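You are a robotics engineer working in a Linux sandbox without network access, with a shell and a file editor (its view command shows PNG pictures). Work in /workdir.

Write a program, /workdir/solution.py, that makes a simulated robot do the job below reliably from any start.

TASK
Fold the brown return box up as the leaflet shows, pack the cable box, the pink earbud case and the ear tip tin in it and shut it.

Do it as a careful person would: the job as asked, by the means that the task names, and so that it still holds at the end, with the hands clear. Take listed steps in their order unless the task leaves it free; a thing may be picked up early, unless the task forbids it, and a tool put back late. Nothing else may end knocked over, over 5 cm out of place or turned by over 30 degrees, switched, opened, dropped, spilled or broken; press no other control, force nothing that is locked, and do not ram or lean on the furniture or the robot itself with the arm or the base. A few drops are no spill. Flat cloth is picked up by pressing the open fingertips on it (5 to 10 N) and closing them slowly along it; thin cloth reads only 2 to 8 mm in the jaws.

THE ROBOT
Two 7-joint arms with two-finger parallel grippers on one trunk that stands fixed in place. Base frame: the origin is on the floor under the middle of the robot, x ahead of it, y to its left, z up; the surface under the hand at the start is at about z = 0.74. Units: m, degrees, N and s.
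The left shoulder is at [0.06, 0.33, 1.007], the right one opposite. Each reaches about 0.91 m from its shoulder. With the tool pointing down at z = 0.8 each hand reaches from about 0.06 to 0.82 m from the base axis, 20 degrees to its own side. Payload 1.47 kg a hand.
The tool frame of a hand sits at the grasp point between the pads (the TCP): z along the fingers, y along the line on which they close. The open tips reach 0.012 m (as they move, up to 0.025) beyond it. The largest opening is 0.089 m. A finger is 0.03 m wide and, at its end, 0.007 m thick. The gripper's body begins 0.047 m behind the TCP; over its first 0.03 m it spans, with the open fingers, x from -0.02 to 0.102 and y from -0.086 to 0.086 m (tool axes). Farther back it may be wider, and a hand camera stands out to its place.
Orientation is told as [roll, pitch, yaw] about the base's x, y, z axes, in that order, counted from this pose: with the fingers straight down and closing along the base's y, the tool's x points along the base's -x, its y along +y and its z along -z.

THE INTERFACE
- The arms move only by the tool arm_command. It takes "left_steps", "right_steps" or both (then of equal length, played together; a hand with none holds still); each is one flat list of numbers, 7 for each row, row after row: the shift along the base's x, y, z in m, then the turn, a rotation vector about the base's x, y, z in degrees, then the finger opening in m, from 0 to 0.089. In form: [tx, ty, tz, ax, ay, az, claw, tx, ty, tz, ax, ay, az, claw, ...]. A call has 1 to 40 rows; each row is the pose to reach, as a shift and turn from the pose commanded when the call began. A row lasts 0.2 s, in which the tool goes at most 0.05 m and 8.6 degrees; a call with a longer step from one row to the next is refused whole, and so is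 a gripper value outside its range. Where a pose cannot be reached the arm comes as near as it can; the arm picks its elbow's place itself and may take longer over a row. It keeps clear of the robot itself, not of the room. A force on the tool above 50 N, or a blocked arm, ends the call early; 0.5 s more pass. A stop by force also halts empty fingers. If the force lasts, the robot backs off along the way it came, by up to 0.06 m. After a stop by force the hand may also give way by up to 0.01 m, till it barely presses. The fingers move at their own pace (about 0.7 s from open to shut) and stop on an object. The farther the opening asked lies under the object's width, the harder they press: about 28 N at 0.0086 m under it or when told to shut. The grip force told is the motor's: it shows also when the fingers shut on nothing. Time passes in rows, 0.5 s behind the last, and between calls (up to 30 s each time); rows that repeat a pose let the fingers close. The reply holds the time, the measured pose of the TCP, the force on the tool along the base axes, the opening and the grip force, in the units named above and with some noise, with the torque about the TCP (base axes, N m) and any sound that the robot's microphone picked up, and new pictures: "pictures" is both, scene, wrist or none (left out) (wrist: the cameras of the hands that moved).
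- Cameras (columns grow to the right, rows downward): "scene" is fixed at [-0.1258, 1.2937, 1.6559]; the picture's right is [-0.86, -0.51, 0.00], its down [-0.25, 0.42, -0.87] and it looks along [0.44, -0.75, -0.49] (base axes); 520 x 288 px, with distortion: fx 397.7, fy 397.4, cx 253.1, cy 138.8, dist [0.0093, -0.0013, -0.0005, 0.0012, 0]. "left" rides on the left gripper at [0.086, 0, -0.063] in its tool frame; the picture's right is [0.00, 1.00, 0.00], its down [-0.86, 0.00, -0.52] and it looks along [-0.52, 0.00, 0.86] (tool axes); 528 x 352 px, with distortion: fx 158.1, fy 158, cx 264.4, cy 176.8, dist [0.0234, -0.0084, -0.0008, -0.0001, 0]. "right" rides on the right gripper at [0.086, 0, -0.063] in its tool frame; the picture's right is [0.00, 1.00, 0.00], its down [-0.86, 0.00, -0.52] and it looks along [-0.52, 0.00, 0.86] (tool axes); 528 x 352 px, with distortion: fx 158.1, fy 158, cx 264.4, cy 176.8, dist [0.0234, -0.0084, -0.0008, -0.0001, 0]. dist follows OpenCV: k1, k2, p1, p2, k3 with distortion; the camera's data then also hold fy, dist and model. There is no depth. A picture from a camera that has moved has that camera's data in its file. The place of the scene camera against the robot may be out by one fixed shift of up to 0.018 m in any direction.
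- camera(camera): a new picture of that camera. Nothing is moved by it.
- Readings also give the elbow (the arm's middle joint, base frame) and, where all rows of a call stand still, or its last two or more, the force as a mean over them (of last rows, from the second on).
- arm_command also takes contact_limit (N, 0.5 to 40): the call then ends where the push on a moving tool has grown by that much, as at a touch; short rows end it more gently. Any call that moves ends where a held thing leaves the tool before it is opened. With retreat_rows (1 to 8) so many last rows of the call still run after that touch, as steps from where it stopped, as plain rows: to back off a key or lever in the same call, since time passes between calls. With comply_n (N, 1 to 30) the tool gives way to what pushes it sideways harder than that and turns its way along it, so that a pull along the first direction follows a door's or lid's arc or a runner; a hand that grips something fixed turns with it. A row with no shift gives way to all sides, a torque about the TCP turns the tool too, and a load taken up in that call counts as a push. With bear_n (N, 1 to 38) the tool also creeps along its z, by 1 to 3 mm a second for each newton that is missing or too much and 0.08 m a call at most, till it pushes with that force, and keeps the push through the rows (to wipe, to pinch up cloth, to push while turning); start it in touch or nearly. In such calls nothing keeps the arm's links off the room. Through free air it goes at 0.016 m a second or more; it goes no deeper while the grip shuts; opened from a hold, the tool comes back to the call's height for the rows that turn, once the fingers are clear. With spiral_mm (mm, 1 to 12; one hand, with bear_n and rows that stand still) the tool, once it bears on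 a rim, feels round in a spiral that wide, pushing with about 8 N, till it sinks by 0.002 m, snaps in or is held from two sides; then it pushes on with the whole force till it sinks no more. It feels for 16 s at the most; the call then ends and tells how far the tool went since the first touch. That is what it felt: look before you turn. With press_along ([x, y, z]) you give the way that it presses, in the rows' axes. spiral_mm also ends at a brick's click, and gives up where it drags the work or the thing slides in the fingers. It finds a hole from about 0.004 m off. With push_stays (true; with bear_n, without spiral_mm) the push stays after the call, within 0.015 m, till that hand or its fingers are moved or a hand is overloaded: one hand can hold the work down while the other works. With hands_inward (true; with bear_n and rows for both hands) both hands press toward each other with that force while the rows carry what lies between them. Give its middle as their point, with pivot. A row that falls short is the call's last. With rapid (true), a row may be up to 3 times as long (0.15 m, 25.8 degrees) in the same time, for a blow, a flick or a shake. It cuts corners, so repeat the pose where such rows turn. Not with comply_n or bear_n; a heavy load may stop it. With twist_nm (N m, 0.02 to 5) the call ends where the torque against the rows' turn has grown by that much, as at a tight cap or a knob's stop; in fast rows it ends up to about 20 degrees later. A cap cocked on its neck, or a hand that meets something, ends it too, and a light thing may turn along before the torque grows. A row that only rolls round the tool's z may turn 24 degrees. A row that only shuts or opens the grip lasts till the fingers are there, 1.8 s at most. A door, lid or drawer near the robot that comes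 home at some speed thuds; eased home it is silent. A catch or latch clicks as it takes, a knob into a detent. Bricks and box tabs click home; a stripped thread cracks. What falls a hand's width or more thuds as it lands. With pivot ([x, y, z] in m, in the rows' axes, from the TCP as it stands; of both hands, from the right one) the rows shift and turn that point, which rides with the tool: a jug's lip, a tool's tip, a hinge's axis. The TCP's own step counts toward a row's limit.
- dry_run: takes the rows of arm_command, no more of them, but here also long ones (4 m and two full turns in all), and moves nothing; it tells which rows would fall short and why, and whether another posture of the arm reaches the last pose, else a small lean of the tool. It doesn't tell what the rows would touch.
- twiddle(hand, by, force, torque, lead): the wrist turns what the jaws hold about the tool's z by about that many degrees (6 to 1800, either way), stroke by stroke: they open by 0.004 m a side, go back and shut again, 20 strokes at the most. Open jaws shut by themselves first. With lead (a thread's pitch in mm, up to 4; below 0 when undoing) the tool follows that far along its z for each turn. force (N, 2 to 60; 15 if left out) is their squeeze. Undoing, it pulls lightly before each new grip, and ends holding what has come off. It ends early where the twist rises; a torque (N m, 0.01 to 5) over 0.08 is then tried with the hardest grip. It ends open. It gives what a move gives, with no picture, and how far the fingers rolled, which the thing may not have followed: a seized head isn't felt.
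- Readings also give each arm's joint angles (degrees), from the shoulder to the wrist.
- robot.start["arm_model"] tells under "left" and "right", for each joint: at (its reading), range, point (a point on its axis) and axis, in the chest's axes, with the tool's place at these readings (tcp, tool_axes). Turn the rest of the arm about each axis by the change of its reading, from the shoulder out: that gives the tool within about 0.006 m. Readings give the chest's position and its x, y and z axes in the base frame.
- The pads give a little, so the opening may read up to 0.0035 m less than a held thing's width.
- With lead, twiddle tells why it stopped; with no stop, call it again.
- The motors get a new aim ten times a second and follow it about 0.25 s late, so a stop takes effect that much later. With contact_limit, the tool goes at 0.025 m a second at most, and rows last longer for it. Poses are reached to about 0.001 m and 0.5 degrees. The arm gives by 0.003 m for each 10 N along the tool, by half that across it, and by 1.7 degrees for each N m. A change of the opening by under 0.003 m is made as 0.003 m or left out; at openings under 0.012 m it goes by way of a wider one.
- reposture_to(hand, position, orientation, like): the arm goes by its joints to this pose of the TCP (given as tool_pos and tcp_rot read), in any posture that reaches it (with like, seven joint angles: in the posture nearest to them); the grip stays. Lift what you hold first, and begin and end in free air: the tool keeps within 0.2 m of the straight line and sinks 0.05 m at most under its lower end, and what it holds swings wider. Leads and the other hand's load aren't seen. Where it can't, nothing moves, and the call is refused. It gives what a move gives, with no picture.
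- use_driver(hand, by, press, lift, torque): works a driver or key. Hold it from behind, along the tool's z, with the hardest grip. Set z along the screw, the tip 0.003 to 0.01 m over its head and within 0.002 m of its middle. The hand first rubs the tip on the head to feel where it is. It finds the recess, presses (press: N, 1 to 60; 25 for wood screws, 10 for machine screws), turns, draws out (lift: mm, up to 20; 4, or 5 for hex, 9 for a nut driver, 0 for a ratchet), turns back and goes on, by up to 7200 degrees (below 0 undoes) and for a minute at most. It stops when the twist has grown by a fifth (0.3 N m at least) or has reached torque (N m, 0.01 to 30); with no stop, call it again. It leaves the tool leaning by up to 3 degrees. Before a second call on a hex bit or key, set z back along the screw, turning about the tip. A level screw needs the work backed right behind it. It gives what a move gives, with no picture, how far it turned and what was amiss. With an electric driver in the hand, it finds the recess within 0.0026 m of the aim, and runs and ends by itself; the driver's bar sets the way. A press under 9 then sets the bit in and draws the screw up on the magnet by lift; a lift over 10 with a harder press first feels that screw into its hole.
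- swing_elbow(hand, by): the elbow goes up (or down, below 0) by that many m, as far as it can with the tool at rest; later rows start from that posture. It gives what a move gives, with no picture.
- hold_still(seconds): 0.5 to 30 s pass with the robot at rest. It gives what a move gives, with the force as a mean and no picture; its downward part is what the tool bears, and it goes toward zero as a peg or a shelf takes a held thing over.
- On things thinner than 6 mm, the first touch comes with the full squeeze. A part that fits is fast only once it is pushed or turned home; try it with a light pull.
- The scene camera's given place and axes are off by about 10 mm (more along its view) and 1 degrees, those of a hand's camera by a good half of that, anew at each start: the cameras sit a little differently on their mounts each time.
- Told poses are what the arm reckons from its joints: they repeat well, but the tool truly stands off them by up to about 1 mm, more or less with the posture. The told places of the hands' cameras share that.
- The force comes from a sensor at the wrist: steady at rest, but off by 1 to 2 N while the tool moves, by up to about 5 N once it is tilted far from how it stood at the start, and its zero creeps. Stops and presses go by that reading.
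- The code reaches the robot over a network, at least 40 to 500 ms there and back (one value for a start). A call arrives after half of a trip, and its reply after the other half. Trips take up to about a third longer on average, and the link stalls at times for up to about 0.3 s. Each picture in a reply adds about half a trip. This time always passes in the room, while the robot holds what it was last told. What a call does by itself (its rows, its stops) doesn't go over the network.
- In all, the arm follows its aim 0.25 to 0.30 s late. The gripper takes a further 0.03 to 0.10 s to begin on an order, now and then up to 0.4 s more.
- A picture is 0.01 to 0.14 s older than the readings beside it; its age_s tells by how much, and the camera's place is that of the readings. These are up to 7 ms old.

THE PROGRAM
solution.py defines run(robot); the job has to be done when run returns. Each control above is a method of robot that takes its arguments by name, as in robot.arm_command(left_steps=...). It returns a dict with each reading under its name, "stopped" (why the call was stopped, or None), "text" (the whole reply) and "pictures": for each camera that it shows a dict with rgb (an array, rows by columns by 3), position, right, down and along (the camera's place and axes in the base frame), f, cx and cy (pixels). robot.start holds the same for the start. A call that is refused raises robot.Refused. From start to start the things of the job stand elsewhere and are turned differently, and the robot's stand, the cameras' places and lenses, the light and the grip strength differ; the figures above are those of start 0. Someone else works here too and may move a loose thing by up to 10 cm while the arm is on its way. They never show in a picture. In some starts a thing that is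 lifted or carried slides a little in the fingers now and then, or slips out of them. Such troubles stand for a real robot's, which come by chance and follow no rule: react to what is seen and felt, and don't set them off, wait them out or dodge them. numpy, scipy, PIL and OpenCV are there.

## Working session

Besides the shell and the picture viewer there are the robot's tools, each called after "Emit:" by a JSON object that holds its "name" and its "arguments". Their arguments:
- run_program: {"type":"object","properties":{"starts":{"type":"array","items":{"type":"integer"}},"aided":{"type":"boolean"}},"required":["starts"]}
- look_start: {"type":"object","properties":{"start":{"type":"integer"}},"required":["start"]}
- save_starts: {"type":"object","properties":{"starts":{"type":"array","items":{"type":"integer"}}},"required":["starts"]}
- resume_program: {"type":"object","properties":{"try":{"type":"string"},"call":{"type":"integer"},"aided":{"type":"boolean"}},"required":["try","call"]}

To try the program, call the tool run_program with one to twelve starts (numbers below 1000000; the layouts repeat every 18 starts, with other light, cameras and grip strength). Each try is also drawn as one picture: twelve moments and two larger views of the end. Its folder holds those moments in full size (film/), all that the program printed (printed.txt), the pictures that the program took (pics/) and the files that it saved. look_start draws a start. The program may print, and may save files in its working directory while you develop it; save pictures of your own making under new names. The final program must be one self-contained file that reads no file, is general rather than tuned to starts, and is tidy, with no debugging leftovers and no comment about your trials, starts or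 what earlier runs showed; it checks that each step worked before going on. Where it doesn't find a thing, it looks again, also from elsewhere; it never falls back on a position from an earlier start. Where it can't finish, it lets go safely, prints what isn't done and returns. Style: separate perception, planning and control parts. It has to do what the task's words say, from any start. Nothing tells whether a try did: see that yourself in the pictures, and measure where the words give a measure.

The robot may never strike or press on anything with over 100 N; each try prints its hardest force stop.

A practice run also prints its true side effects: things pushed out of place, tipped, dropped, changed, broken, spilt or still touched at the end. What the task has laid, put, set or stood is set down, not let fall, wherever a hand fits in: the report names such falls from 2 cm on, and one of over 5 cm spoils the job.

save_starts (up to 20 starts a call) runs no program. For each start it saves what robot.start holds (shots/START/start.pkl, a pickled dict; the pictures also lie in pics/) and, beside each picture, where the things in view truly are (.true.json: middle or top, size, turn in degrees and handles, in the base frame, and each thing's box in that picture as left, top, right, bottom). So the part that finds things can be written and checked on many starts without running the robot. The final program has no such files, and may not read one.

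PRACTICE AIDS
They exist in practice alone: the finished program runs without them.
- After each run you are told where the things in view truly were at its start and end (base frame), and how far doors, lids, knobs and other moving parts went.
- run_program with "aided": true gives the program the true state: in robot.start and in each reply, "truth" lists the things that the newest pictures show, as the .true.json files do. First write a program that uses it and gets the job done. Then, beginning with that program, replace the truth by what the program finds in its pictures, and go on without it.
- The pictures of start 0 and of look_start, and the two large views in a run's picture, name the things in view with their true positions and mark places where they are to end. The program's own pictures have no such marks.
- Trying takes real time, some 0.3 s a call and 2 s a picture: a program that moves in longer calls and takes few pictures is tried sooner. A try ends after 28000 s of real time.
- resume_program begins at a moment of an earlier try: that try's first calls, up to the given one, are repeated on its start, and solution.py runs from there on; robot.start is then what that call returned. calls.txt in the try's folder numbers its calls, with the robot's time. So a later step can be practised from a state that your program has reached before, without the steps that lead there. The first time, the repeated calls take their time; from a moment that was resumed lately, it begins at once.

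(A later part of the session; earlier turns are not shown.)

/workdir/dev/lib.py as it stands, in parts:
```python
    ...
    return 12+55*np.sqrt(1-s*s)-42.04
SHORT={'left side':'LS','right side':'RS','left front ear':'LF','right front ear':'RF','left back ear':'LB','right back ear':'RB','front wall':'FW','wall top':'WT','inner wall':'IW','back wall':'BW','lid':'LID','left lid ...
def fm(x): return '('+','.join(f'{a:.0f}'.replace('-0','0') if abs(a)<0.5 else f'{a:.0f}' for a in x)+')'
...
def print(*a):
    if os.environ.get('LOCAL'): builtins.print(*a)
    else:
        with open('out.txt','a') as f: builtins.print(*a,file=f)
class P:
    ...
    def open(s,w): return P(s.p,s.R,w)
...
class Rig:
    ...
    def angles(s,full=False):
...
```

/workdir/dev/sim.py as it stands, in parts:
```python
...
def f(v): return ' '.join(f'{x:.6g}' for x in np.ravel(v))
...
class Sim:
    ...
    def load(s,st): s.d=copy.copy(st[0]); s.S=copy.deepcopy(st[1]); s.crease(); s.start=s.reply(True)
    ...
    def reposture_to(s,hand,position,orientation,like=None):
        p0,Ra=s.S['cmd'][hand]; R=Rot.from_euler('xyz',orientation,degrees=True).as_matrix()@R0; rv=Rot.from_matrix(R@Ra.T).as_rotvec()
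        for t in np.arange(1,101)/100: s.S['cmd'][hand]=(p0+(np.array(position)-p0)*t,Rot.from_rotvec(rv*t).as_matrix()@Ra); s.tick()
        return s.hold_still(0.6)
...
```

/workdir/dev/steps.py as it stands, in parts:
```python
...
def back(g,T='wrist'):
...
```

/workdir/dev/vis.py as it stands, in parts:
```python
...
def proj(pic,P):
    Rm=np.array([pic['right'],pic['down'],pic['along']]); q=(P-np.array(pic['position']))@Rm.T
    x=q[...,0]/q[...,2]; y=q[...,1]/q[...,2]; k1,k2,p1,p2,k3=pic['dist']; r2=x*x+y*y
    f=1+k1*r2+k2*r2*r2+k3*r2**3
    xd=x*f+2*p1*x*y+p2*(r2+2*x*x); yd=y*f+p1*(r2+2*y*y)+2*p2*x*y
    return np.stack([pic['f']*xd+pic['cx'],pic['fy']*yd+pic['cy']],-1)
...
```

View /workdir/v/f.png

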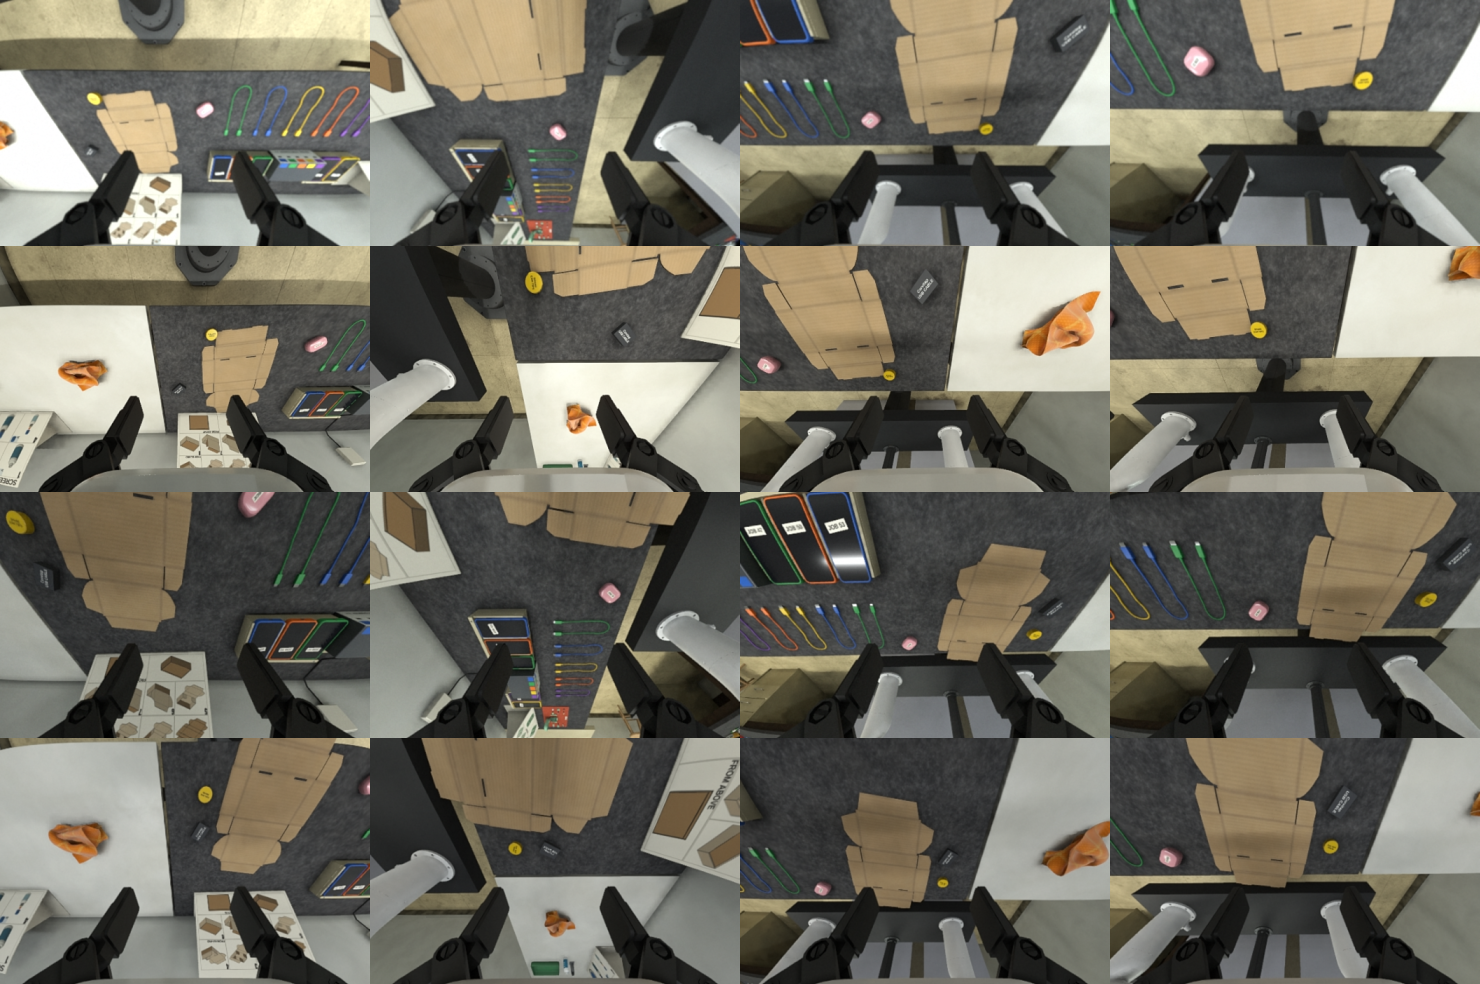

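```bash
cd /workdir
grep -n -i -E "finger|knuck|link|block|cam|body" dev/sim.py | cut -c1-260 | head -20; ls runs/039*/pics | tail -4; python3 - <<'E'
import pickle,cv2,numpy as np,sys
sys.path.insert(0,'dev'); from vis import *
import inspect; 
ims=[]
for k in range(108,117):
    V=pickle.load(open(f'/workdir/runs/040_start{k}/survey.pkl','rb')); T={t['name']:t for v in V for t in v['truth']}
    if k==108: print(T['cable box'],T['pink earbud case'],T['brown return box'],V[0]['arm_model']['left'],sep='\n')
    row=[]
    for name,z in (('cable box',.758),('pink earbud case',.755)):
        t=T[name]; a=np.radians(t['yaw']); g=np.mgrid[-45:45:.6,-45:45:.6]/1000
        X=np.stack([t['centre'][0]+g[1]*np.cos(a)+g[0]*np.sin(a),t['centre'][1]+g[1]*np.sin(a)-g[0]*np.cos(a),z+0*g[0]],-1)
        c=max((v['pictures'][h] for v in V for h in('left','right')),key=lambda c:(lambda p:(15<p[0]<510 and 15<p[1]<215)/np.linalg.norm(c['position']-t['centre']))(proj(c,np.array([t['centre']]))[0]))
        uv=proj(c,X.reshape(-1,3)).reshape(150,150,2).astype(np.float32); row.append(cv2.remap(c['rgb'][...,::-1],uv[...,0],uv[...,1],cv2.INTER_CUBIC))
    ims.append(np.vstack(row))
cv2.imwrite('v/f.png',np.hstack(ims))
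E
```

```text
32:        def body(name,o):
36:                x+=f'<body name="{n}" pos="{f([(pv[0]-o[0])/1000,(pv[1]-o[1])/1000,0])}"><joint name="{n}" axis="{f(ax)}" range="-100 176" damping="{L*4e-5}" armature="{L*2e-7}" solreflimit="0.005 1" frictionloss="0.02" solreffriction="0.004 1" solimpfricti
37:                x+=''.join(geom(prism(p,pv),card) for p in polys)+body(n,pv)+'</body>'
39:        bx=f'<body name="box" pos="{box[0]} {box[1]} 0.7415" euler="0 0 {box[2]}"><freejoint/>'+geom(prism(sym([(-61.5,91.5),(61.6,91.5)]),(0,0)),card)+body(None,(0,0))+'</body>'
53:                g+=f'<body pos="0 {sg*.035} -.0909"><joint name="{h}{n}" axis="{sg} 0 0" range="0 49.5" armature="0.002" damping="0.05"/>'
55:                g+=f'<body pos="0 {sg*.035465} .042039"><joint name="{h}{n}f" axis="{-sg} 0 0" armature="0.002"/>'
56:                g+=geom(pr([(-26,61),(-19.7,61),(-13.5,48),(-13.5,22),(-26,22)],15),bl+f' name="{h}{n}pad"')+geom(pr([(-26,22),(-13.5,22),(6,3),(2,-6),(-21,11)],12),bl)+'</body></body>'
59:            hx+=f'<body name="{h}" pos="{f(hands[h])}" quat="0 0 1 0" gravcomp="1"><joint type="free" name="{h}"/><inertial pos="0 0 -.12" mass="2" diaginertia=".02 .02 .02"/><site name="{h}" pos="0 0 -.12"/>{g}</body>'.replace('<body pos','<body gravcomp="
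60:            mo+=f'<body name="{h}m" mocap="true" pos="{f(hands[h])}" quat="0 0 1 0"><site name="{h}m" pos="0 0 -.12"/></body>'
67:        <worldbody><geom name="table" type="plane" size="2 2 .1" pos="0 0 .74" friction="{mu} .005 .0001" conaffinity="7"/>{bx}{hx}{mo}</worldbody>
89:    def pose(s,h): b=s.d.body(h); return b.xpos.copy(),b.xmat.reshape(3,3).copy()
93:        F=np.zeros(3); c6=np.zeros(6); root=s.m.body(h).id
95:            r=s.m.body_rootid[s.m.geom_bodyid[c.geom]]
99:                if c6[0]>0.3 and 'pad' not in s.m.geom(me).name: s.hits.add(f"{h[0]}:g{me-s.m.body(h).geomadr[0]}~{s.m.body(s.m.geom_bodyid[ot]).name or 'finger'}")
146:    def camera(s,camera): return s.reply(True)
156:        b=s.d.body('box'); Rb=b.xmat.reshape(3,3)
157:        r['truth']=[{'name':'brown return box','centre':b.xpos.tolist(),'yaw':np.degrees(np.arctan2(Rb[1,0],Rb[0,0]))-90,'tilt':round(np.degrees(np.arccos(min(1,Rb[2,2]))))}]+[{'name':'brown return box '+p[0],'now':np.degrees(s.d.qpos[a]),'pivot':s.d.body(
253_scene.json
253_scene.png
255_scene.json
255_scene.png
{'name': 'cable box', 'centre': [0.682, -0.189, 0.749], 'size': [0.056, 0.04, 0.018], 'yaw': -42.0, 'tilt': 0, 'foot_top_z': [0.74, 0.758]}
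{'name': 'pink earbud case', 'centre': [0.472, 0.31, 0.751], 'size': [0.058, 0.044, 0.023], 'yaw': 129.0, 'tilt': 0, 'foot_top_z': [0.74, 0.763]}
{'name': 'brown return box', 'centre': [0.584, 0.054, 0.741], 'size': [0.183, 0.123, 0.003], 'yaw': -83.0, 'tilt': 0, 'foot_top_z': [0.74, 0.743]}
{'at': [35.59, -27.32, -16.36, 126.06, -7.5, 80.35, -157.75], 'range': [[-175.0, 175.0], [-116.0, 118.0], [-175.0, 175.0], [-3.0, 181.0], [-175.0, 175.0], [-95.0, 178.0], [-175.0, 175.0]], 'point': [[0.06, 0.33, 0.0], [0.06, 0.33, 0.0], [-0.0494, 0.4083, 0.2603], [-0.0044, 0.3942, 0.2834], [0.3239, 0.271, 0.302], [0.3239, 0.271, 0.302], [0.3943, 0.2422, 0.2051]], 'axis': [[0.0, 0.0, -1.0], [0.582, 0.8132, 0.0], [0.3732, -0.2671, -0.8885], [0.3549, 0.9259, -0.1293], [-0.9126, 0.3731, 0.167], [0.3784, 0.9257, -0.0005], [-0.0004, 0.0007, 1.0]], 'slides': [False, False, False, False, False, False, False], 'tcp': [0.3944, 0.2421, 0.0553], 'tool_axes': [[-1.0, -0.0004, -0.0004], [-0.0004, 1.0, -0.0007], [0.0004, -0.0007, -1.0]]}
```

View /workdir/v/f.png

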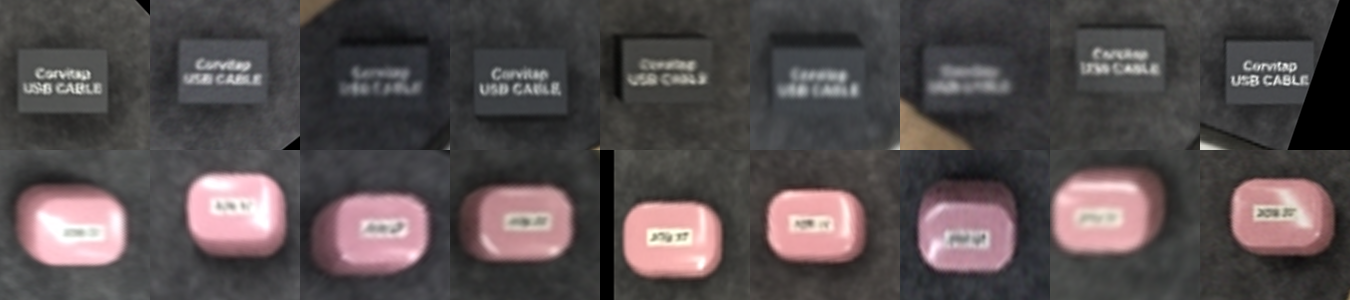

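```bash
mkdir -p /workdir/src && cd /workdir && cat > src/a_geometry.py <<'E'
"""Fold the return box as the leaflet shows, pack three things in it and shut it.

Lengths are in mm and angles in degrees.  Places are in the base axes with z = 0 on the desk,
or in the box's own axes: u from the front wall to the lid, v to the left of that, z up.
The file has five parts: geometry, perception, planning, control and the job itself.
"""
import re
from dataclasses import dataclass, field, replace

import cv2
import numpy as np
from scipy.optimize import least_squares
from scipy.spatial.transform import Rotation


# ======================================================================================
# Geometry: poses, the hands, the box and the things to pack
# ======================================================================================

DESK = np.array([0.0, 0.0, 740.0])
X, Y, Z = np.eye(3)
FINGERS_DOWN = np.diag([-1.0, 1.0, -1.0])
HANDS = ("left", "right")
SIGN = {"left": 1, "right": -1}
OTHER = {"left": "right", "right": "left"}
WIDE = 89.0


class Trouble(Exception):
    """A step did not work."""


def sin(angle):
    return np.sin(np.radians(angle))


def cos(angle):
    return np.cos(np.radians(angle))


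def wrap(angle, middle=0.0, period=360.0):
    return (angle - middle + period / 2) % period - period / 2 + middle


def unit(vector):
    return np.asarray(vector, float) / np.linalg.norm(vector)


def spin(axis, angle):
    return Rotation.from_rotvec(unit(axis) * angle, degrees=True).as_matrix()


def angle_between(first, second):
    return np.degrees(Rotation.from_matrix(second @ first.T).magnitude())


def facing(yaw, lean=0.0, toward=X):
    """Tool axes at this yaw, with the top of the tool leaning toward a level direction."""
    return spin(np.cross(Z, toward), lean) @ spin(Z, yaw) @ FINGERS_DOWN


def finger_reach(opening):
    """How far the fingertips stand beyond the TCP."""
    return np.sqrt(55.0 ** 2 - (opening / 2 - 9.0) ** 2) - 30.04


@dataclass(frozen=True)
class Pose:
    """Place of the TCP, axes of the tool and opening of the fingers."""
    p: np.ndarray
    axes: np.ndarray
    opening: float

    def __add__(self, shift):
        return replace(self, p=self.p + shift)

    def __sub__(self, shift):
        return replace(self, p=self.p - shift)

    def opened(self, opening):
        return replace(self, opening=opening)

    def turned(self, rotation, about):
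        return Pose(about + rotation @ (self.p - about), rotation @ self.axes, self.opening)

    def toward(self, goal, share):
        turn = Rotation.from_matrix(goal.axes @ self.axes.T).as_rotvec() * share
        return Pose(self.p + (goal.p - self.p) * share,
                    Rotation.from_rotvec(turn).as_matrix() @ self.axes,
                    self.opening + (goal.opening - self.opening) * share)

    def yaw(self):
        """The turn about the upright that is left once the lean is taken out."""
        m = self.axes @ FINGERS_DOWN
        return np.degrees(np.arctan2(m[1, 0] - m[0, 1], m[0, 0] + m[1, 1]))


def tips_at(point, axes, opening=0.0, x=0.0, y=0.0):
    """The pose that puts the spot (x, y) of the plane of the fingertips at a point."""
    return Pose(np.asarray(point, float) - axes @ [x, y, finger_reach(opening)], axes, opening)


def pad_at(point, side, axes, opening):
    """The pose that puts the tip of the pad of the finger on that side at a point."""
    return tips_at(point, axes, opening, y=np.sign(axes[:, 1] @ side) * opening / 2)


def shoulder(hand):
    return np.array([60.0, 330.0 * SIGN[hand], 1007.0]) - DESK


def wrist(pose):
    return pose.p - 246.0 * pose.axes[:, 2]


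def hand_balls(pose, camera=True):
    """Balls (x, y, z, radius) that cover a hand."""
    half, tip = pose.opening / 2, finger_reach(pose.opening)
    balls = [(4, 0, -165, 45), (0, 0, -210, 50), (-40, 0, -85, 26)]
    for side in (1, -1):
        balls += [(x, side * (half + 6), tip - back, 9) for x in (-7, 7) for back in (7, 20, 33)]
        balls += [(0, side * (half + 14), tip - 46, 16), (0, side * (half + 24), tip - 62, 17),
                  (0, side * (half + 62) / 2, tip / 2 - 76, 18), (2, side * 22, -76, 28),
                  (2, side * 20, -118, 32)]
    if camera:
        balls += [(90, 0, -82, 27), (55, 0, -105, 18)]
    balls = np.array(balls, float)
    return np.c_[pose.p + balls[:, :3] @ pose.axes.T, balls[:, 3]]


CARD = 3.0


def _mirrored(half):
    return half + [(u, -v) for u, v in reversed(half)]


def _panels():
    """name: (parent, point on the hinge, way from the hinge to the free edge, flat outline)"""
    panels = {
        "floor": (None, (0, 0), X, _mirrored([(-61.5, 91.5), (61.6, 91.5)])),
        "front wall": ("floor", (-61.5, 0), -X, _mirrored([(-61.5, 93), (-111.5, 93)])),
        "wall top": ("front wall", (-111.5, 0), -X, _mirrored([(-111.5, 89), (-118.4, 89)])),
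        "inner wall": ("wall top", (-118.4, 0), -X, _mirrored([(-118.4, 88.7), (-164.8, 86)])),
        "back wall": ("floor", (61.6, 0), X, _mirrored([(61.6, 91.5), (111.6, 91.5)])),
        "lid": ("back wall", (111.6, 0), X, _mirrored([(111.6, 86.9), (224.6, 86.9)])),
        "flap": ("lid", (224.6, 0), X, _mirrored([(224.6, 82.5), (267.8, 71.3)])),
    }
    wing = [(119.3, 86.9), (120.9, 94.8), (127, 103.8), (135.9, 112), (148.7, 120.5),
            (166, 129.3), (203.3, 129.3), (219.8, 86.9)]
    ear = [(58.3, 94.7), (116.6, 94.7), (116.6, 129.7), (96.8, 139.7), (58.3, 139.7)]
    side = [(-58.3, 91.5), (58.3, 91.5), (58.3, 141.8), (-58.3, 141.8)]
    tab = [(-164.8, 35), (-167.7, 37), (-167.7, 66), (-164.8, 68)]
    for name, s in SIGN.items():
        panels[f"{name} tab"] = ("inner wall", (-164.8, 0), -X, [(u, s * v) for u, v in tab])
        panels[f"{name} wing"] = ("lid", (187, s * 86.9), s * Y, [(u, s * v) for u, v in wing])
        panels[f"{name} side"] = ("floor", (0, s * 91.5), s * Y, [(u, s * v) for u, v in side])
        for end, e in (("front", -1), ("back", 1)):
            panels[f"{name} {end} ear"] = (f"{name} side", (e * 58.3, 0), e * X,
                                           [(e * u, s * v) for u, v in ear])
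    return panels


PANELS = _panels()
BACK_HINGE = np.array([61.6, 0.0, CARD / 2])


@dataclass(frozen=True)
class Box:
    """Where the box lies, how far its panels are folded and how far it is tipped on its back."""
    x: float
    y: float
    yaw: float
    folds: dict = field(default_factory=dict)
    tipped: float = 0.0

    @property
    def origin(self):
        return np.array([self.x, self.y, 0.0])

    @property
    def axes(self):
        c, s = cos(self.yaw), sin(self.yaw)
        return np.array([[c, -s, 0], [s, c, 0], [0, 0, 1.0]])

    def point(self, local):
        return self.origin + np.asarray(local, float) @ self.axes.T

    def local(self, point):
        return (np.asarray(point, float) - self.origin) @ self.axes

    def pose(self, local):
        return Pose(self.point(local.p), self.axes @ local.axes, local.opening)

    def folded(self, folds):
        return replace(self, folds={**self.folds, **folds})

    def moved(self, dx, dy, turn=0.0):
        return replace(self, x=self.x + dx, y=self.y + dy, yaw=self.yaw + turn)

    def offset(self, other):
        """How far apart the two are, at the worse end of the blank."""
        ends = [[-165, 0, 0], [225, 0, 0]]
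        return np.linalg.norm(self.point(ends) - other.point(ends), axis=1).max()

    def faces(self):
        """name: the corners of that panel's two faces, shaped (2, corners, 3)"""
        rotation = spin(Y, self.tipped)
        frames = {None: (self.axes @ rotation, self.point(BACK_HINGE - rotation @ BACK_HINGE))}
        faces = {}
        for name, (parent, hinge, way, outline) in PANELS.items():
            axes, origin = frames[parent]
            if self.folds.get(name):
                rotation = spin(np.cross(way, Z), self.folds[name])
                pivot = np.array([*hinge, CARD / 2])
                axes, origin = axes @ rotation, origin + axes @ (pivot - rotation @ pivot)
            frames[name] = axes, origin
            corners = np.array([[(u, v, z) for u, v in outline] for z in (0.0, CARD)])
            faces[name] = origin + corners @ axes.T
        return faces


@dataclass(frozen=True)
class Thing:
    """A thing to pack: its size, how round its corners are and where it lies."""
    name: str
    length: float
    width: float
    height: float
    corner: float
    x: float = 0.0
    y: float = 0.0
    yaw: float = 0.0

    @property
    def foot(self):
        return np.array([self.x, self.y, 0.0])

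    def at(self, x, y, yaw):
        return replace(self, x=x, y=y, yaw=yaw)

    def hull(self):
        """Points on the surface, enough to give the outline from any side."""
        around = np.arange(7.5, 360, 15)
        ring = np.c_[cos(around), sin(around), 0 * around]
        core = np.sign(ring) * [self.length / 2 - self.corner, self.width / 2 - self.corner, 0]
        bevel = self.height / 4 if self.corner < self.width / 2 else 1.0
        levels = [(0, bevel), (bevel, 0), (self.height - bevel, 0), (self.height, bevel)]
        points = np.vstack([core + ring * max(self.corner - inset, 0) + z * Z for z, inset in levels])
        return self.foot + points @ spin(Z, self.yaw).T


CABLE_BOX = Thing("cable box", 56, 40, 18, 0)
EARBUD_CASE = Thing("earbud case", 58, 44, 23, 15)
TIN = Thing("ear tip tin", 39, 39, 17, 19.5)
THINGS = (EARBUD_CASE, TIN, CABLE_BOX)
E
cat > src/b_perception.py <<'E'


# ======================================================================================
# Perception: pictures of the hand cameras in, places of the box and the things out
# ======================================================================================

class Grid:
    """Square cells over a level rectangle; rows run along x and columns along y."""

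    def __init__(self, low, high, cell):
        self.low, self.cell = np.array(low, float), cell
        xs, ys = (np.arange(a, b, cell) for a, b in zip(low, high))
        self.points = np.stack([*np.meshgrid(xs, ys, indexing="ij"), np.zeros((len(xs), len(ys)))], -1)
        self.shape = self.points.shape[:2]

    def index(self, points):
        return (np.asarray(points)[..., :2] - self.low) / self.cell

    def read(self, values, points):
        cells = np.clip(np.round(self.index(points)).astype(int), 0, np.array(self.shape) - 1)
        return values[cells[..., 0], cells[..., 1]]

    def cover(self, outlines):
        return fill(self.shape, [self.index(points)[:, ::-1] for points in outlines])


DESK_GRID = Grid((60, -800), (1000, 640), 4.0)


def fill(shape, outlines):
    """Mask of the convex hulls of some sets of (column, row) points."""
    mask = np.zeros(shape, np.uint8)
    for points in outlines:
        hull = cv2.convexHull(np.round(np.clip(points, -4000, 4000) * 16).astype(np.int32))
        cv2.fillConvexPoly(mask, hull, 1, shift=4)
    return mask > 0


def grow(mask, radius):
    """The mask widened by so many cells, or narrowed for a radius below zero."""
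    if radius < 0:
        return ~grow(~mask, -radius)
    return cv2.distanceTransform((~mask).astype(np.uint8), cv2.DIST_L2, 5) <= radius


def sample(image, pixels, mode=cv2.INTER_LINEAR):
    pixels = np.asarray(pixels, np.float32)
    return cv2.remap(image, pixels[..., 0], pixels[..., 1], mode)


class View:
    """One picture, freed of distortion and scaled in colour so that the dark mat reads 1."""

    def __init__(self, picture, hand, robot_balls, mounts):
        self.hand, self.balls, self.mounts = hand, robot_balls, mounts
        self.focal = np.array([picture["f"], picture.get("fy", picture["f"])])
        self.middle = np.array([picture["cx"], picture["cy"]])
        self.told_origin = np.array(picture["position"]) * 1000 - DESK
        told_axes = np.array([picture[axis] for axis in ("right", "down", "along")]).T
        self.told_axes = Rotation.from_matrix(told_axes).as_matrix()
        lens = np.array([[self.focal[0], 0, self.middle[0]], [0, self.focal[1], self.middle[1]], [0, 0, 1]])
        dist = np.array(picture.get("dist", np.zeros(5)), float)
        rgb = np.asarray(picture["rgb"], np.float32)
        self.shape = rgb.shape[:2]
        self.inside = cv2.undistort(np.ones(self.shape, np.float32), lens, dist) > 0.99
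        self.inside[:2] = self.inside[-2:] = self.inside[:, :2] = self.inside[:, -2:] = False
        self.pixels = np.stack(np.meshgrid(np.arange(self.shape[1]), np.arange(self.shape[0])), -1)
        self.mask_robot()
        rgb = cv2.undistort(rgb, lens, dist) + 1
        self.image = rgb / self._mat_colour(rgb)
        self._classify()

    def _mat_colour(self, rgb):
        spot = self.on_level(self.pixels, 0)
        soft = cv2.blur(rgb, (5, 5))
        grey = (np.ptp(np.log(soft), axis=-1) < 0.35) & (soft[..., 1] > 20) & (soft[..., 1] < 130)
        near = (abs(spot[..., 0] - 550) < 220) & (abs(spot[..., 1]) < 450)
        chosen = grey & near & self.clear
        return np.median(soft[chosen if chosen.sum() > 500 else self.inside], axis=0)

    def _classify(self):
        soft = cv2.GaussianBlur(self.image, (0, 0), 0.9)
        red, green, blue = np.moveaxis(np.log(soft), -1, 0)
        warm, yellow = red - green, green - blue
        self.light = soft.mean(-1)
        self.grey = np.maximum(abs(warm), abs(yellow)) < 0.16
        self.mat = self.grey & (self.light > 0.6) & (self.light < 1.6)
        self.card = (yellow > 0.2) & (yellow < 1.0) & (warm > 0.1) & (warm > 0.34 * yellow) & (warm < 0.55)
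        self.colours = {TIN.name: (yellow > 0.9) & (warm < 0.25 * yellow) & (self.light > 0.8),
                        EARBUD_CASE.name: (warm > 0.2) & (yellow < 0.12) & (yellow > -0.5 * warm - 0.12)
                        & (self.light > 1.2)}

    def mask_robot(self):
        """Mark the pixels in which no hand or arm can stand in the way."""
        origin, _ = self.placement()
        rays = self.rays(self.pixels[::2, ::2])
        rays /= np.linalg.norm(rays, axis=-1, keepdims=True)
        margin = 3.0 if self.mounts[self.hand].any() else 8.0
        offsets = self.balls[:, :3] - origin
        reach = np.sqrt(np.maximum((offsets ** 2).sum(1) - (self.balls[:, 3] + margin) ** 2, 0))
        hidden = (rays @ offsets.T > reach).any(-1).astype(np.uint8)
        self.clear = self.inside & (cv2.resize(hidden, self.shape[::-1], interpolation=cv2.INTER_NEAREST) == 0)

    def placement(self, mount=None):
        """The camera's true place and axes, given how it sits on its mount."""
        mount = self.mounts[self.hand] if mount is None else mount
        turn = Rotation.from_rotvec(mount[3:], degrees=True).as_matrix()
        return self.told_origin + self.told_axes @ mount[:3], self.told_axes @ turn

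    def project(self, points, mount=None):
        origin, axes = self.placement(mount)
        local = (points - origin) @ axes
        return local[..., :2] / np.maximum(local[..., 2:], 1.0) * self.focal + self.middle

    def rays(self, pixels):
        flat = (pixels - self.middle) / self.focal
        return np.concatenate([flat, np.ones_like(flat[..., :1])], -1) @ self.placement()[1].T

    def on_level(self, pixels, height):
        origin, rays = self.placement()[0], self.rays(pixels)
        return origin + rays * (height - origin[2]) / np.minimum(rays[..., 2:], -1e-3)

    def shadow(self, points):
        """Where the camera sees these points against the desk."""
        origin = self.placement()[0]
        return origin + (points - origin) * origin[2] / np.maximum(origin[2] - points[..., 2:], 1.0)

    def from_above(self, layer, grid, height=0.0):
        return sample(np.asarray(layer, np.float32), self.project(grid.points + height * Z))

    def weight(self, grid, height=0.0):
        """How well each cell is seen: 1 straight under the camera, 0 where it is hidden."""
        offset = grid.points + height * Z - self.placement()[0]
        steepness = offset[..., 2] ** 2 / (offset ** 2).sum(-1)
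        return steepness * (self.from_above(self.clear, grid, height) > 0.99)

    def silhouette(self, box):
        return fill(self.shape, [self.project(f.reshape(-1, 3)) for f in box.faces().values()])


class Outline:
    """Points on the rim of a modelled box, each matched to an edge in one picture."""

    def __init__(self, view, box, span):
        self.view = view
        faces = box.faces()
        corners = np.vstack([face.reshape(-1, 3) for face in faces.values()])
        self.first, self.second, self.share, self.normals = self._rim(faces)
        start = view.project(self.points(corners))
        steps = np.arange(-span - 3, span + 3.01, 0.5)
        line = start[:, None] + steps[:, None] * self.normals[:, None]
        body = view.silhouette(box).astype(np.uint8)
        usable = (sample(view.clear.astype(np.uint8), line, cv2.INTER_NEAREST) > 0).all(1)
        usable &= ~(sample(body, line[:, steps >= 1.5], cv2.INTER_NEAREST) > 0)[:, :8].any(1)
        self.expected = int(usable.sum())

        colour = sample(view.image, line)
        level = colour[..., 0] - 0.6 * colour[..., 2]
        card = sample(view.card.astype(np.float32), line)
        drop = level[:, 4:-8] - level[:, 8:-4]
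        drop *= (card[:, :-12] > 0.5) & (card[:, 12:] < 0.5)
        best = drop.argmax(1)
        rows = np.arange(len(best))
        near = np.clip(best[:, None] + np.arange(-2, 3), 0, drop.shape[1] - 1)
        mass = np.maximum((level[:, 4:-8] - level[:, 8:-4])[rows[:, None], near], 1e-6)
        found = (steps[6:-6][near] * mass).sum(1) / mass.sum(1)
        keep = usable & (drop[rows, best] > 0.15)
        self.targets = (start + found[:, None] * self.normals)[keep]
        self.first, self.second, self.share, self.normals = (
            part[keep] for part in (self.first, self.second, self.share, self.normals))

    def _rim(self, faces):
        """Along each edge of each panel, the face that sticks out farther in the picture."""
        parts, base = [], 0
        for face in faces.values():
            count = face.shape[1]
            pixels = self.view.project(face)
            for a in range(count):
                b = (a + 1) % count
                along = (pixels[:, b] - pixels[:, a]).mean(0)
                number = int(min(np.linalg.norm(along) / 3, np.linalg.norm(face[0, b] - face[0, a]) / 4))
                if number < 2:
                    continue
                normal = unit([along[1], -along[0]])
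                outward = (pixels[:, [a, b]].mean(1) - pixels.mean((0, 1))) @ normal
                sign = np.sign(outward.sum())
                start = base + count * int(np.argmax(outward * sign))
                parts += [(start + a, start + b, (k + 1) / (number + 1), *(normal * sign)) for k in range(number)]
            base += 2 * count
        parts = np.array(parts or [(0, 0, 0, 1, 0)])
        return parts[:, 0].astype(int), parts[:, 1].astype(int), parts[:, 2:3], parts[:, 3:]

    def points(self, corners):
        return corners[self.first] * (1 - self.share) + corners[self.second] * self.share

    def errors(self, corners, mount=None):
        return ((self.view.project(self.points(corners), mount) - self.targets) * self.normals).sum(1)


def fit_box(views, box, loose=(), calibrate=False, spans=(8, 4, 2.5)):
    """Fit the box's place and the folds named in `loose` to the edges in some pictures.

    With `calibrate` the cameras' mounts are fitted along with it.
    Gives the box and the share of its rim that was found where it belongs."""
    mounts = views[0].mounts
    hands = sorted({view.hand for view in views}) if calibrate else []
    spread = np.array([100, 100, 30] + [25] * len(loose) + [6, 6, 6, 0.7, 0.7, 0.7] * len(hands))

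    def unpack(values):
        folds = {**box.folds, **dict(zip(loose, values[3:]))}
        tipped = folds["back wall"] if box.tipped and "back wall" in loose else box.tipped
        trial = Box(*values[:3], folds, tipped)
        return trial, dict(zip(hands, values[3 + len(loose):].reshape(-1, 6)))

    def errors(values, outlines):
        trial, trial_mounts = unpack(values)
        corners = np.vstack([face.reshape(-1, 3) for face in trial.faces().values()])
        return np.concatenate([o.errors(corners, trial_mounts.get(o.view.hand)) for o in outlines])

    known = [box.x, box.y, box.yaw] + [box.folds.get(name, 0.0) for name in loose]
    prior = np.r_[known, np.zeros(6 * len(hands))]
    values = np.concatenate([known] + [mounts[hand] for hand in hands])
    for span in spans:
        outlines = [Outline(view, unpack(values)[0], span) for view in views]
        values = least_squares(lambda v: np.r_[errors(v, outlines), 1.5 * (v - prior) / spread], values,
                               loss="cauchy", f_scale=span / 4, x_scale=spread, max_nfev=15).x
        mounts.update(unpack(values)[1])
    expected = max(sum(outline.expected for outline in outlines), 60)
    return unpack(values)[0], (abs(errors(values, outlines)) < 1.3).sum() / expected


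def search_box(views, box, turns):
    """The place on the desk, at one of some turns, where the box's shape best covers card."""
    evidence = sum(view.weight(DESK_GRID) * (2 * view.from_above(view.card, DESK_GRID) - 1) for view in views)
    evidence = cv2.copyMakeBorder(evidence.astype(np.float32), 90, 90, 90, 90, cv2.BORDER_CONSTANT)
    patch = Grid((-360, -360), (361, 361), DESK_GRID.cell)
    best_score, best = -np.inf, box
    for turn in turns:
        trial = box.moved(0, 0, turn)
        shape = patch.cover([views[-1].shadow(f.reshape(-1, 3)) - trial.origin for f in trial.faces().values()])
        template = 1.4 * shape - 0.4 * grow(shape, 6)
        scores = cv2.matchTemplate(evidence, template.astype(np.float32), cv2.TM_CCORR)
        if scores.max() > best_score:
            x, y, _ = DESK_GRID.points[np.unravel_index(scores.argmax(), scores.shape)]
            best_score, best = scores.max(), replace(trial, x=x, y=y)
    return best


def fold_seen(view, box, name, angles):
    """Which of some angles of one panel fits the card in the picture best."""
    shapes = [view.silhouette(box.folded({name: angle})) for angle in angles]
    return angles[int(np.argmin([((shape != view.card) & view.clear).sum() for shape in shapes]))]


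def _blobs(mask):
    count, labels = cv2.connectedComponents(mask.astype(np.uint8))
    sizes = np.bincount(labels.ravel())
    return [labels == k for k in range(1, count) if sizes[k] >= 25]


def _sight_coloured(view, thing):
    """Fit the thing's outline to each patch of its colour; gives (misfit, thing) pairs."""
    around = np.arange(0, 360, 10)
    ways = np.array([cos(around), sin(around)])
    sightings = []
    for blob in _blobs(grow(grow(view.colours[thing.name], 2), -2) & view.clear):
        pixels = view.pixels[blob]
        spots = view.on_level(pixels, thing.height / 2)
        if not 0.7 < np.ptp(spots[:, :2] @ ways, axis=0).max() / thing.length < 1.7:
            continue
        whole = ~view.clear[tuple(np.clip(pixels[(pixels @ ways).argmax(0)] + np.round(2 * ways.T).astype(int),
                                          0, np.array(view.shape[::-1]) - 1).T[::-1])]
        if whole.sum() > 8:
            continue
        seen = (pixels @ ways).max(0)

        def errors(values):
            outline = (view.project(thing.at(*values[:3]).hull()) @ ways).max(0)
            return np.r_[(outline + values[3] - seen)[~whole], 0.5 * values[3]]

        fit = min((least_squares(errors, [*spots[:, :2].mean(0), yaw, 0.0], loss="soft_l1", diff_step=1e-3)
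                   for yaw in (20.0, 80.0, 140.0)), key=lambda result: result.cost)
        scale = np.linalg.norm(spots.mean(0) - view.placement()[0]) / view.focal[0]
        solid = blob.sum() / max(fill(view.shape, [pixels]).sum(), 1)
        misfit = (np.sqrt(np.mean(fit.fun ** 2)) + 0.3 * abs(fit.x[3])) * scale
        if misfit < 3.5 and solid > 0.55:
            sightings.append((misfit, thing.at(*fit.x[:3])))
    return sightings


def _sight_lettered(view, thing):
    """The cable box is as dark as the mat; it is told by the block of white print on its top."""
    x, y, height = view.placement()[0]
    reach = min(1.5 * height, 480)
    grid = Grid((x - reach, y - reach), (x + reach, y + reach), 1.5)
    light = view.from_above(view.light, grid, thing.height)
    grey = view.from_above(view.grey, grid, thing.height) > 0.5
    clear = view.weight(grid, thing.height) > 0
    ground = cv2.medianBlur(np.clip(light * 60, 0, 255).astype(np.uint8), 27) / 60
    excess = np.where(grey & clear & (ground < 1.7), light - ground, 0)
    count, labels, stats, _ = cv2.connectedComponentsWithStats(grow(grow(excess > 0.33, 3), -3).astype(np.uint8))
    sightings = []
    for k in np.flatnonzero((stats[:, 4] > 150) & (stats[:, 4] < 700)):
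        cells = labels == k
        spots = grid.points[cells][:, :2]
        ink = np.maximum(excess[cells], 0)
        middle = np.average(spots, axis=0, weights=ink)
        variances, axes = np.linalg.eigh(np.cov(spots.T, aweights=ink))
        across, along = np.sqrt(12 * variances)
        found = thing.at(*middle, np.degrees(np.arctan2(axes[1, 1], axes[0, 1])))
        ring = grow(cells, 6) & ~grow(cells, 3)
        dark = (grey & clear & (light < 1.7))[ring].mean()
        misfit = abs(along - 44) / 4 + abs(across - 19) / 3 + 10 * (1 - dark)
        if misfit < 3.5:
            sightings.append((misfit, found))
    return sightings


def find_thing(views, thing, near=None, within=150.0):
    """The best supported sighting of a thing in some pictures, or None."""
    sight = _sight_lettered if thing.name == CABLE_BOX.name else _sight_coloured
    sightings = []
    for view in views:
        for misfit, found in sight(view, thing):
            distance = np.linalg.norm(found.foot - view.placement()[0])
            if distance < 650 and (near is None or np.linalg.norm(found.foot - near) < within):
                sightings.append((found, 300 / distance / (1 + misfit)))

    def support(sighting):
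        found, worth = sighting
        return worth + sum(w for other, w in sightings if np.linalg.norm(other.foot - found.foot) < 15)

    return max(sightings, key=support)[0] if sightings else None


class DeskMap:
    """Which cells of the desk are bare mat, and which hold something that must be left alone."""

    def __init__(self, views, box, things):
        grid = DESK_GRID
        seen, mat, white = np.full((3, *grid.shape), 1e-6)
        for view in views:
            outlines = [f.reshape(-1, 3) for f in box.faces().values()] + [t.hull() for t in things]
            ours = grow(grid.cover([view.shadow(points) for points in outlines]), 2)
            weight = view.weight(grid) ** 2 * ~ours
            seen += weight
            mat += weight * view.from_above(view.mat, grid)
            white += weight * view.from_above(view.grey & (view.light >= 1.6), grid)
        unseen = seen < 0.01
        covered = unseen & grow(grid.cover(outlines), 8)
        bare = covered | (~unseen & (mat > 0.6 * seen))
        self.front = self._front_edge(bare | (white > 0.6 * seen), ~unseen, box)
        on_desk = grid.points[..., 0] > self.front
        clutter = cv2.blur((~bare).astype(np.float32), (3, 3)) > 0.3
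        self.to_clutter = self._distance(clutter & (grid.points[..., 0] > self.front + 16))
        self.to_unsafe = self._distance(clutter | ~on_desk)

    @staticmethod
    def _distance(mask):
        return cv2.distanceTransform((~mask).astype(np.uint8), cv2.DIST_L2, 5) * DESK_GRID.cell

    @staticmethod
    def _front_edge(level, seen, box):
        """The x at which the share of desk-like cells rises most, coming from the robot."""
        xs, ys = DESK_GRID.points[:, 0, 0], DESK_GRID.points[0, :, 1]
        rise = np.zeros(len(xs))
        columns = abs(ys - box.y) < 480
        for row in range(4, len(xs) - 4):
            both = seen[row - 3] & seen[row + 3] & columns
            rise[row] = level[row + 3, both].sum() - level[row - 3, both].sum()
        rise = np.convolve(rise * (xs < box.x - 30), np.ones(5), "same")
        return xs[rise.argmax()]

    def room(self, points):
        """Distance to the nearest thing that stands on the desk, or to the mat's side."""
        return DESK_GRID.read(self.to_clutter, points)

    def footing(self, points):
        """Like room, but the desk's front edge counts too."""
        return DESK_GRID.read(self.to_unsafe, points)
E
cat > dev/tp.py <<'E'
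import sys,pickle,time,numpy as np,cv2
exec(open('/workdir/src/a_geometry.py').read()+open('/workdir/src/b_perception.py').read())
def pose_of(r,h): return Pose(np.array(r[h+'_tool_pos'])*1000-DESK,Rotation.from_euler('xyz',r[h+'_tcp_rot'],degrees=True).as_matrix()@FINGERS_DOWN,r[h+'_opening']*1000)
def views_of(r,mounts):
    out=[]
    for h in HANDS:
        if h not in r['pictures']: continue
        o=pose_of(r,OTHER[h]); el=np.array(r[OTHER[h]+'_elbow'])*1000-DESK
        balls=np.vstack([hand_balls(pose_of(r,h),False),hand_balls(o)]+[[*(wrist(o)+(el-wrist(o))*t),65] for t in np.linspace(0,1,7)])
        out.append(View(r['pictures'][h],h,balls,mounts))
    return out
if __name__=='__main__':
  maps=[]
  for k in range(108,117):
    V=pickle.load(open(f'/workdir/runs/040_start{k}/survey.pkl','rb')); T={t['name']:t for v in V for t in v['truth']}
    t0=time.time(); M={h:np.zeros(6) for h in HANDS}; vs=[w for r in V for w in views_of(r,M)]
    t1=time.time(); b0=search_box(vs,Box(500,0,0),np.arange(0,360,5)); t2=time.time()
    b,q=fit_box(vs,b0,calibrate=True,spans=(10,6,3,2.5)); t3=time.time()
    for v in vs: v.mask_robot()
    tb=T['brown return box']; e=lambda b:np.round([b.x-tb['centre'][0]*1000,b.y-tb['centre'][1]*1000,wrap(b.yaw-tb['yaw']-90)],1)
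    th=[find_thing(vs,t) for t in THINGS]; t4=time.time()
    er=[None if f is None else np.round([f.x-T[n]['centre'][0]*1000,f.y-T[n]['centre'][1]*1000,wrap(f.yaw-T[n]['yaw'],0,180)*(n!='ear tip tin')]).astype(int).tolist() for f,n in zip(th,('pink earbud case','ear tip tin','cable box'))]
    D=DeskMap(vs,b,[t for t in th if t]); 
    print(k,e(b0),e(b),round(q,2),er,'front',D.front,'t',np.round(np.diff([t0,t1,t2,t3,t4,time.time()]),1))
    print('   ',M['left'].round(1),M['right'].round(1),'single',np.round([fit_box([v],b.moved(3,3,1))[0].offset(b) for v in vs],1))
    im=np.dstack([np.clip(D.to_unsafe*3,0,255),np.clip(D.to_clutter*3,0,255),255*DESK_GRID.cover([f.reshape(-1,3) for f in b.faces().values()]+[t.hull() for t in th if t])]).astype(np.uint8); maps.append(im[::-1,::-1])
  cv2.imwrite('/workdir/v/f.png',np.vstack([np.hstack(maps[i:i+3]) for i in (0,3,6)]))
E
python3 dev/tp.py
```

```text
108 [-4. -6. -2.] [-2.4  0.1 -0.5] 0.97 [[1, 2, 2], [-1, -1, 0], [-1, -2, 0]] front 348.0 t [1.2 0.8 1.  2.8 0.3]
    [ 1.7  0.2  5.7  0.2 -0.5 -0.3] [ 0.9 -1.4 -8.1  0.2  0.4  0.4] single [0.3 1.2 0.7 0.6 0.8 0.3 0.2 0.7]
109 [ 1. -3. -1.] [-1.4  0.6 -0.4] 0.99 [[0, 2, -1], [-1, 1, 0], [1, 0, 1]] front 348.0 t [0.9 0.7 0.7 2.1 0.2]
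    [ 8.4  3.9  2.2 -0.6 -0.5  0.2] [ 2.1  1.1 -8.8 -0.4  0.  -0.6] single [0.2 0.9 0.5 0.1 0.7 0.5 0.1 0.6]
110 [-4. -4.  3.] [-2.5 -0.   0. ] 0.99 [[-1, 3, -4], [-4, 0, 0], [-2, -1, 1]] front 200.0 t [0.6 0.7 0.9 2.1 0.2]
    [ 2.3  5.1  9.5  0.2 -0.7  0. ] [-2.4  1.   3.9  0.2 -0.4  0.5] single [1.2 1.1 0.5 0.9 0.4 1.1 1.  1.1]
111 [-7.  1. -2.] [-2.2  0.4 -0.4] 0.99 [[0, 2, -1], [-2, 0, 0], [-1, 1, -1]] front 252.0 t [0.7 0.9 0.7 2.3 0.2]
    [-2.6  0.9  9.7 -0.1 -0.6  0.6] [ 1.7  1.8  5.4 -0.1 -0.   0.5] single [1.1 0.5 0.4 1.4 0.6 1.2 0.9 0.6]
112 [1. 2. 2.] [ 2.6  4.6 -0.8] 0.79 [[7, 8, 0], [4, 7, 0], [0, 8, 0]] front 200.0 t [0.6 0.8 0.9 2.2 0.2]
    [12.3  1.1  6.3 -0.5  0.   0.9] [ 5.9 -2.2 -4.6 -0.6 -0.9  1.2] single [ 0.3  1.8 13.7  0.3  7.3  0.3  7.3  0.4]
113 [-7. -2.  2.] [-2.1  0.6 -0.4] 0.89 [[-2, 3, 2], [-2, 0, 0], [-1, -1, 0]] front 296.0 t [0.7 0.7 0.8 2.2 0.3]
    [  0.4  -2.8 -13.4  -0.4   0.2   0.1] [-4.2 -2.9  2.2  0.6  0.7  0.3] single [0.6 3.6 0.7 2.  0.2 1.6 0.4 0.6]
114 [-3.  0.  1.] [-1.3 -0.4  0.1] 0.99 [[2, 0, -2], [0, 2, 0], [0, 2, -1]] front 248.0 t [0.6 0.7 0.7 2.6 0.2]
    [-0.2  0.5  5.4  0.2  0.5 -0.3] [ 4.4 -0.1  2.2 -0.2 -0.5  0.7] single [0.8 1.1 0.2 0.6 0.2 0.9 0.7 1. ]
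115 [ 0. -1. -3.] [-0.1 -0.1 -0.3] 0.99 [[2, 0, 0], [-1, 0, 0], [0, -1, 1]] front 252.0 t [0.6 0.6 0.8 2.1 0.2]
    [ 6.   3.5 11.  -0.1  0.5  0.2] [ 6.   5.8 -7.1 -0.2  0.2 -0.4] single [0.4 0.6 0.1 0.3 0.5 0.3 0.6 0.3]
116 [-3. -1. -2.] [-0.4 -0.   0.2] 0.93 [[1, 3, 1], [2, 1, 0], [3, -1, -2]] front 300.0 t [0.6 0.6 0.7 2.5 0.2]
    [ 0.7 -0.4  2.8 -0.7 -0.1 -0.5] [ -1.9   4.  -11.2  -0.1   0.4  -0.2] single [0.5 1.6 0.7 0.7 0.2 0.5 1.3 1. ]
```

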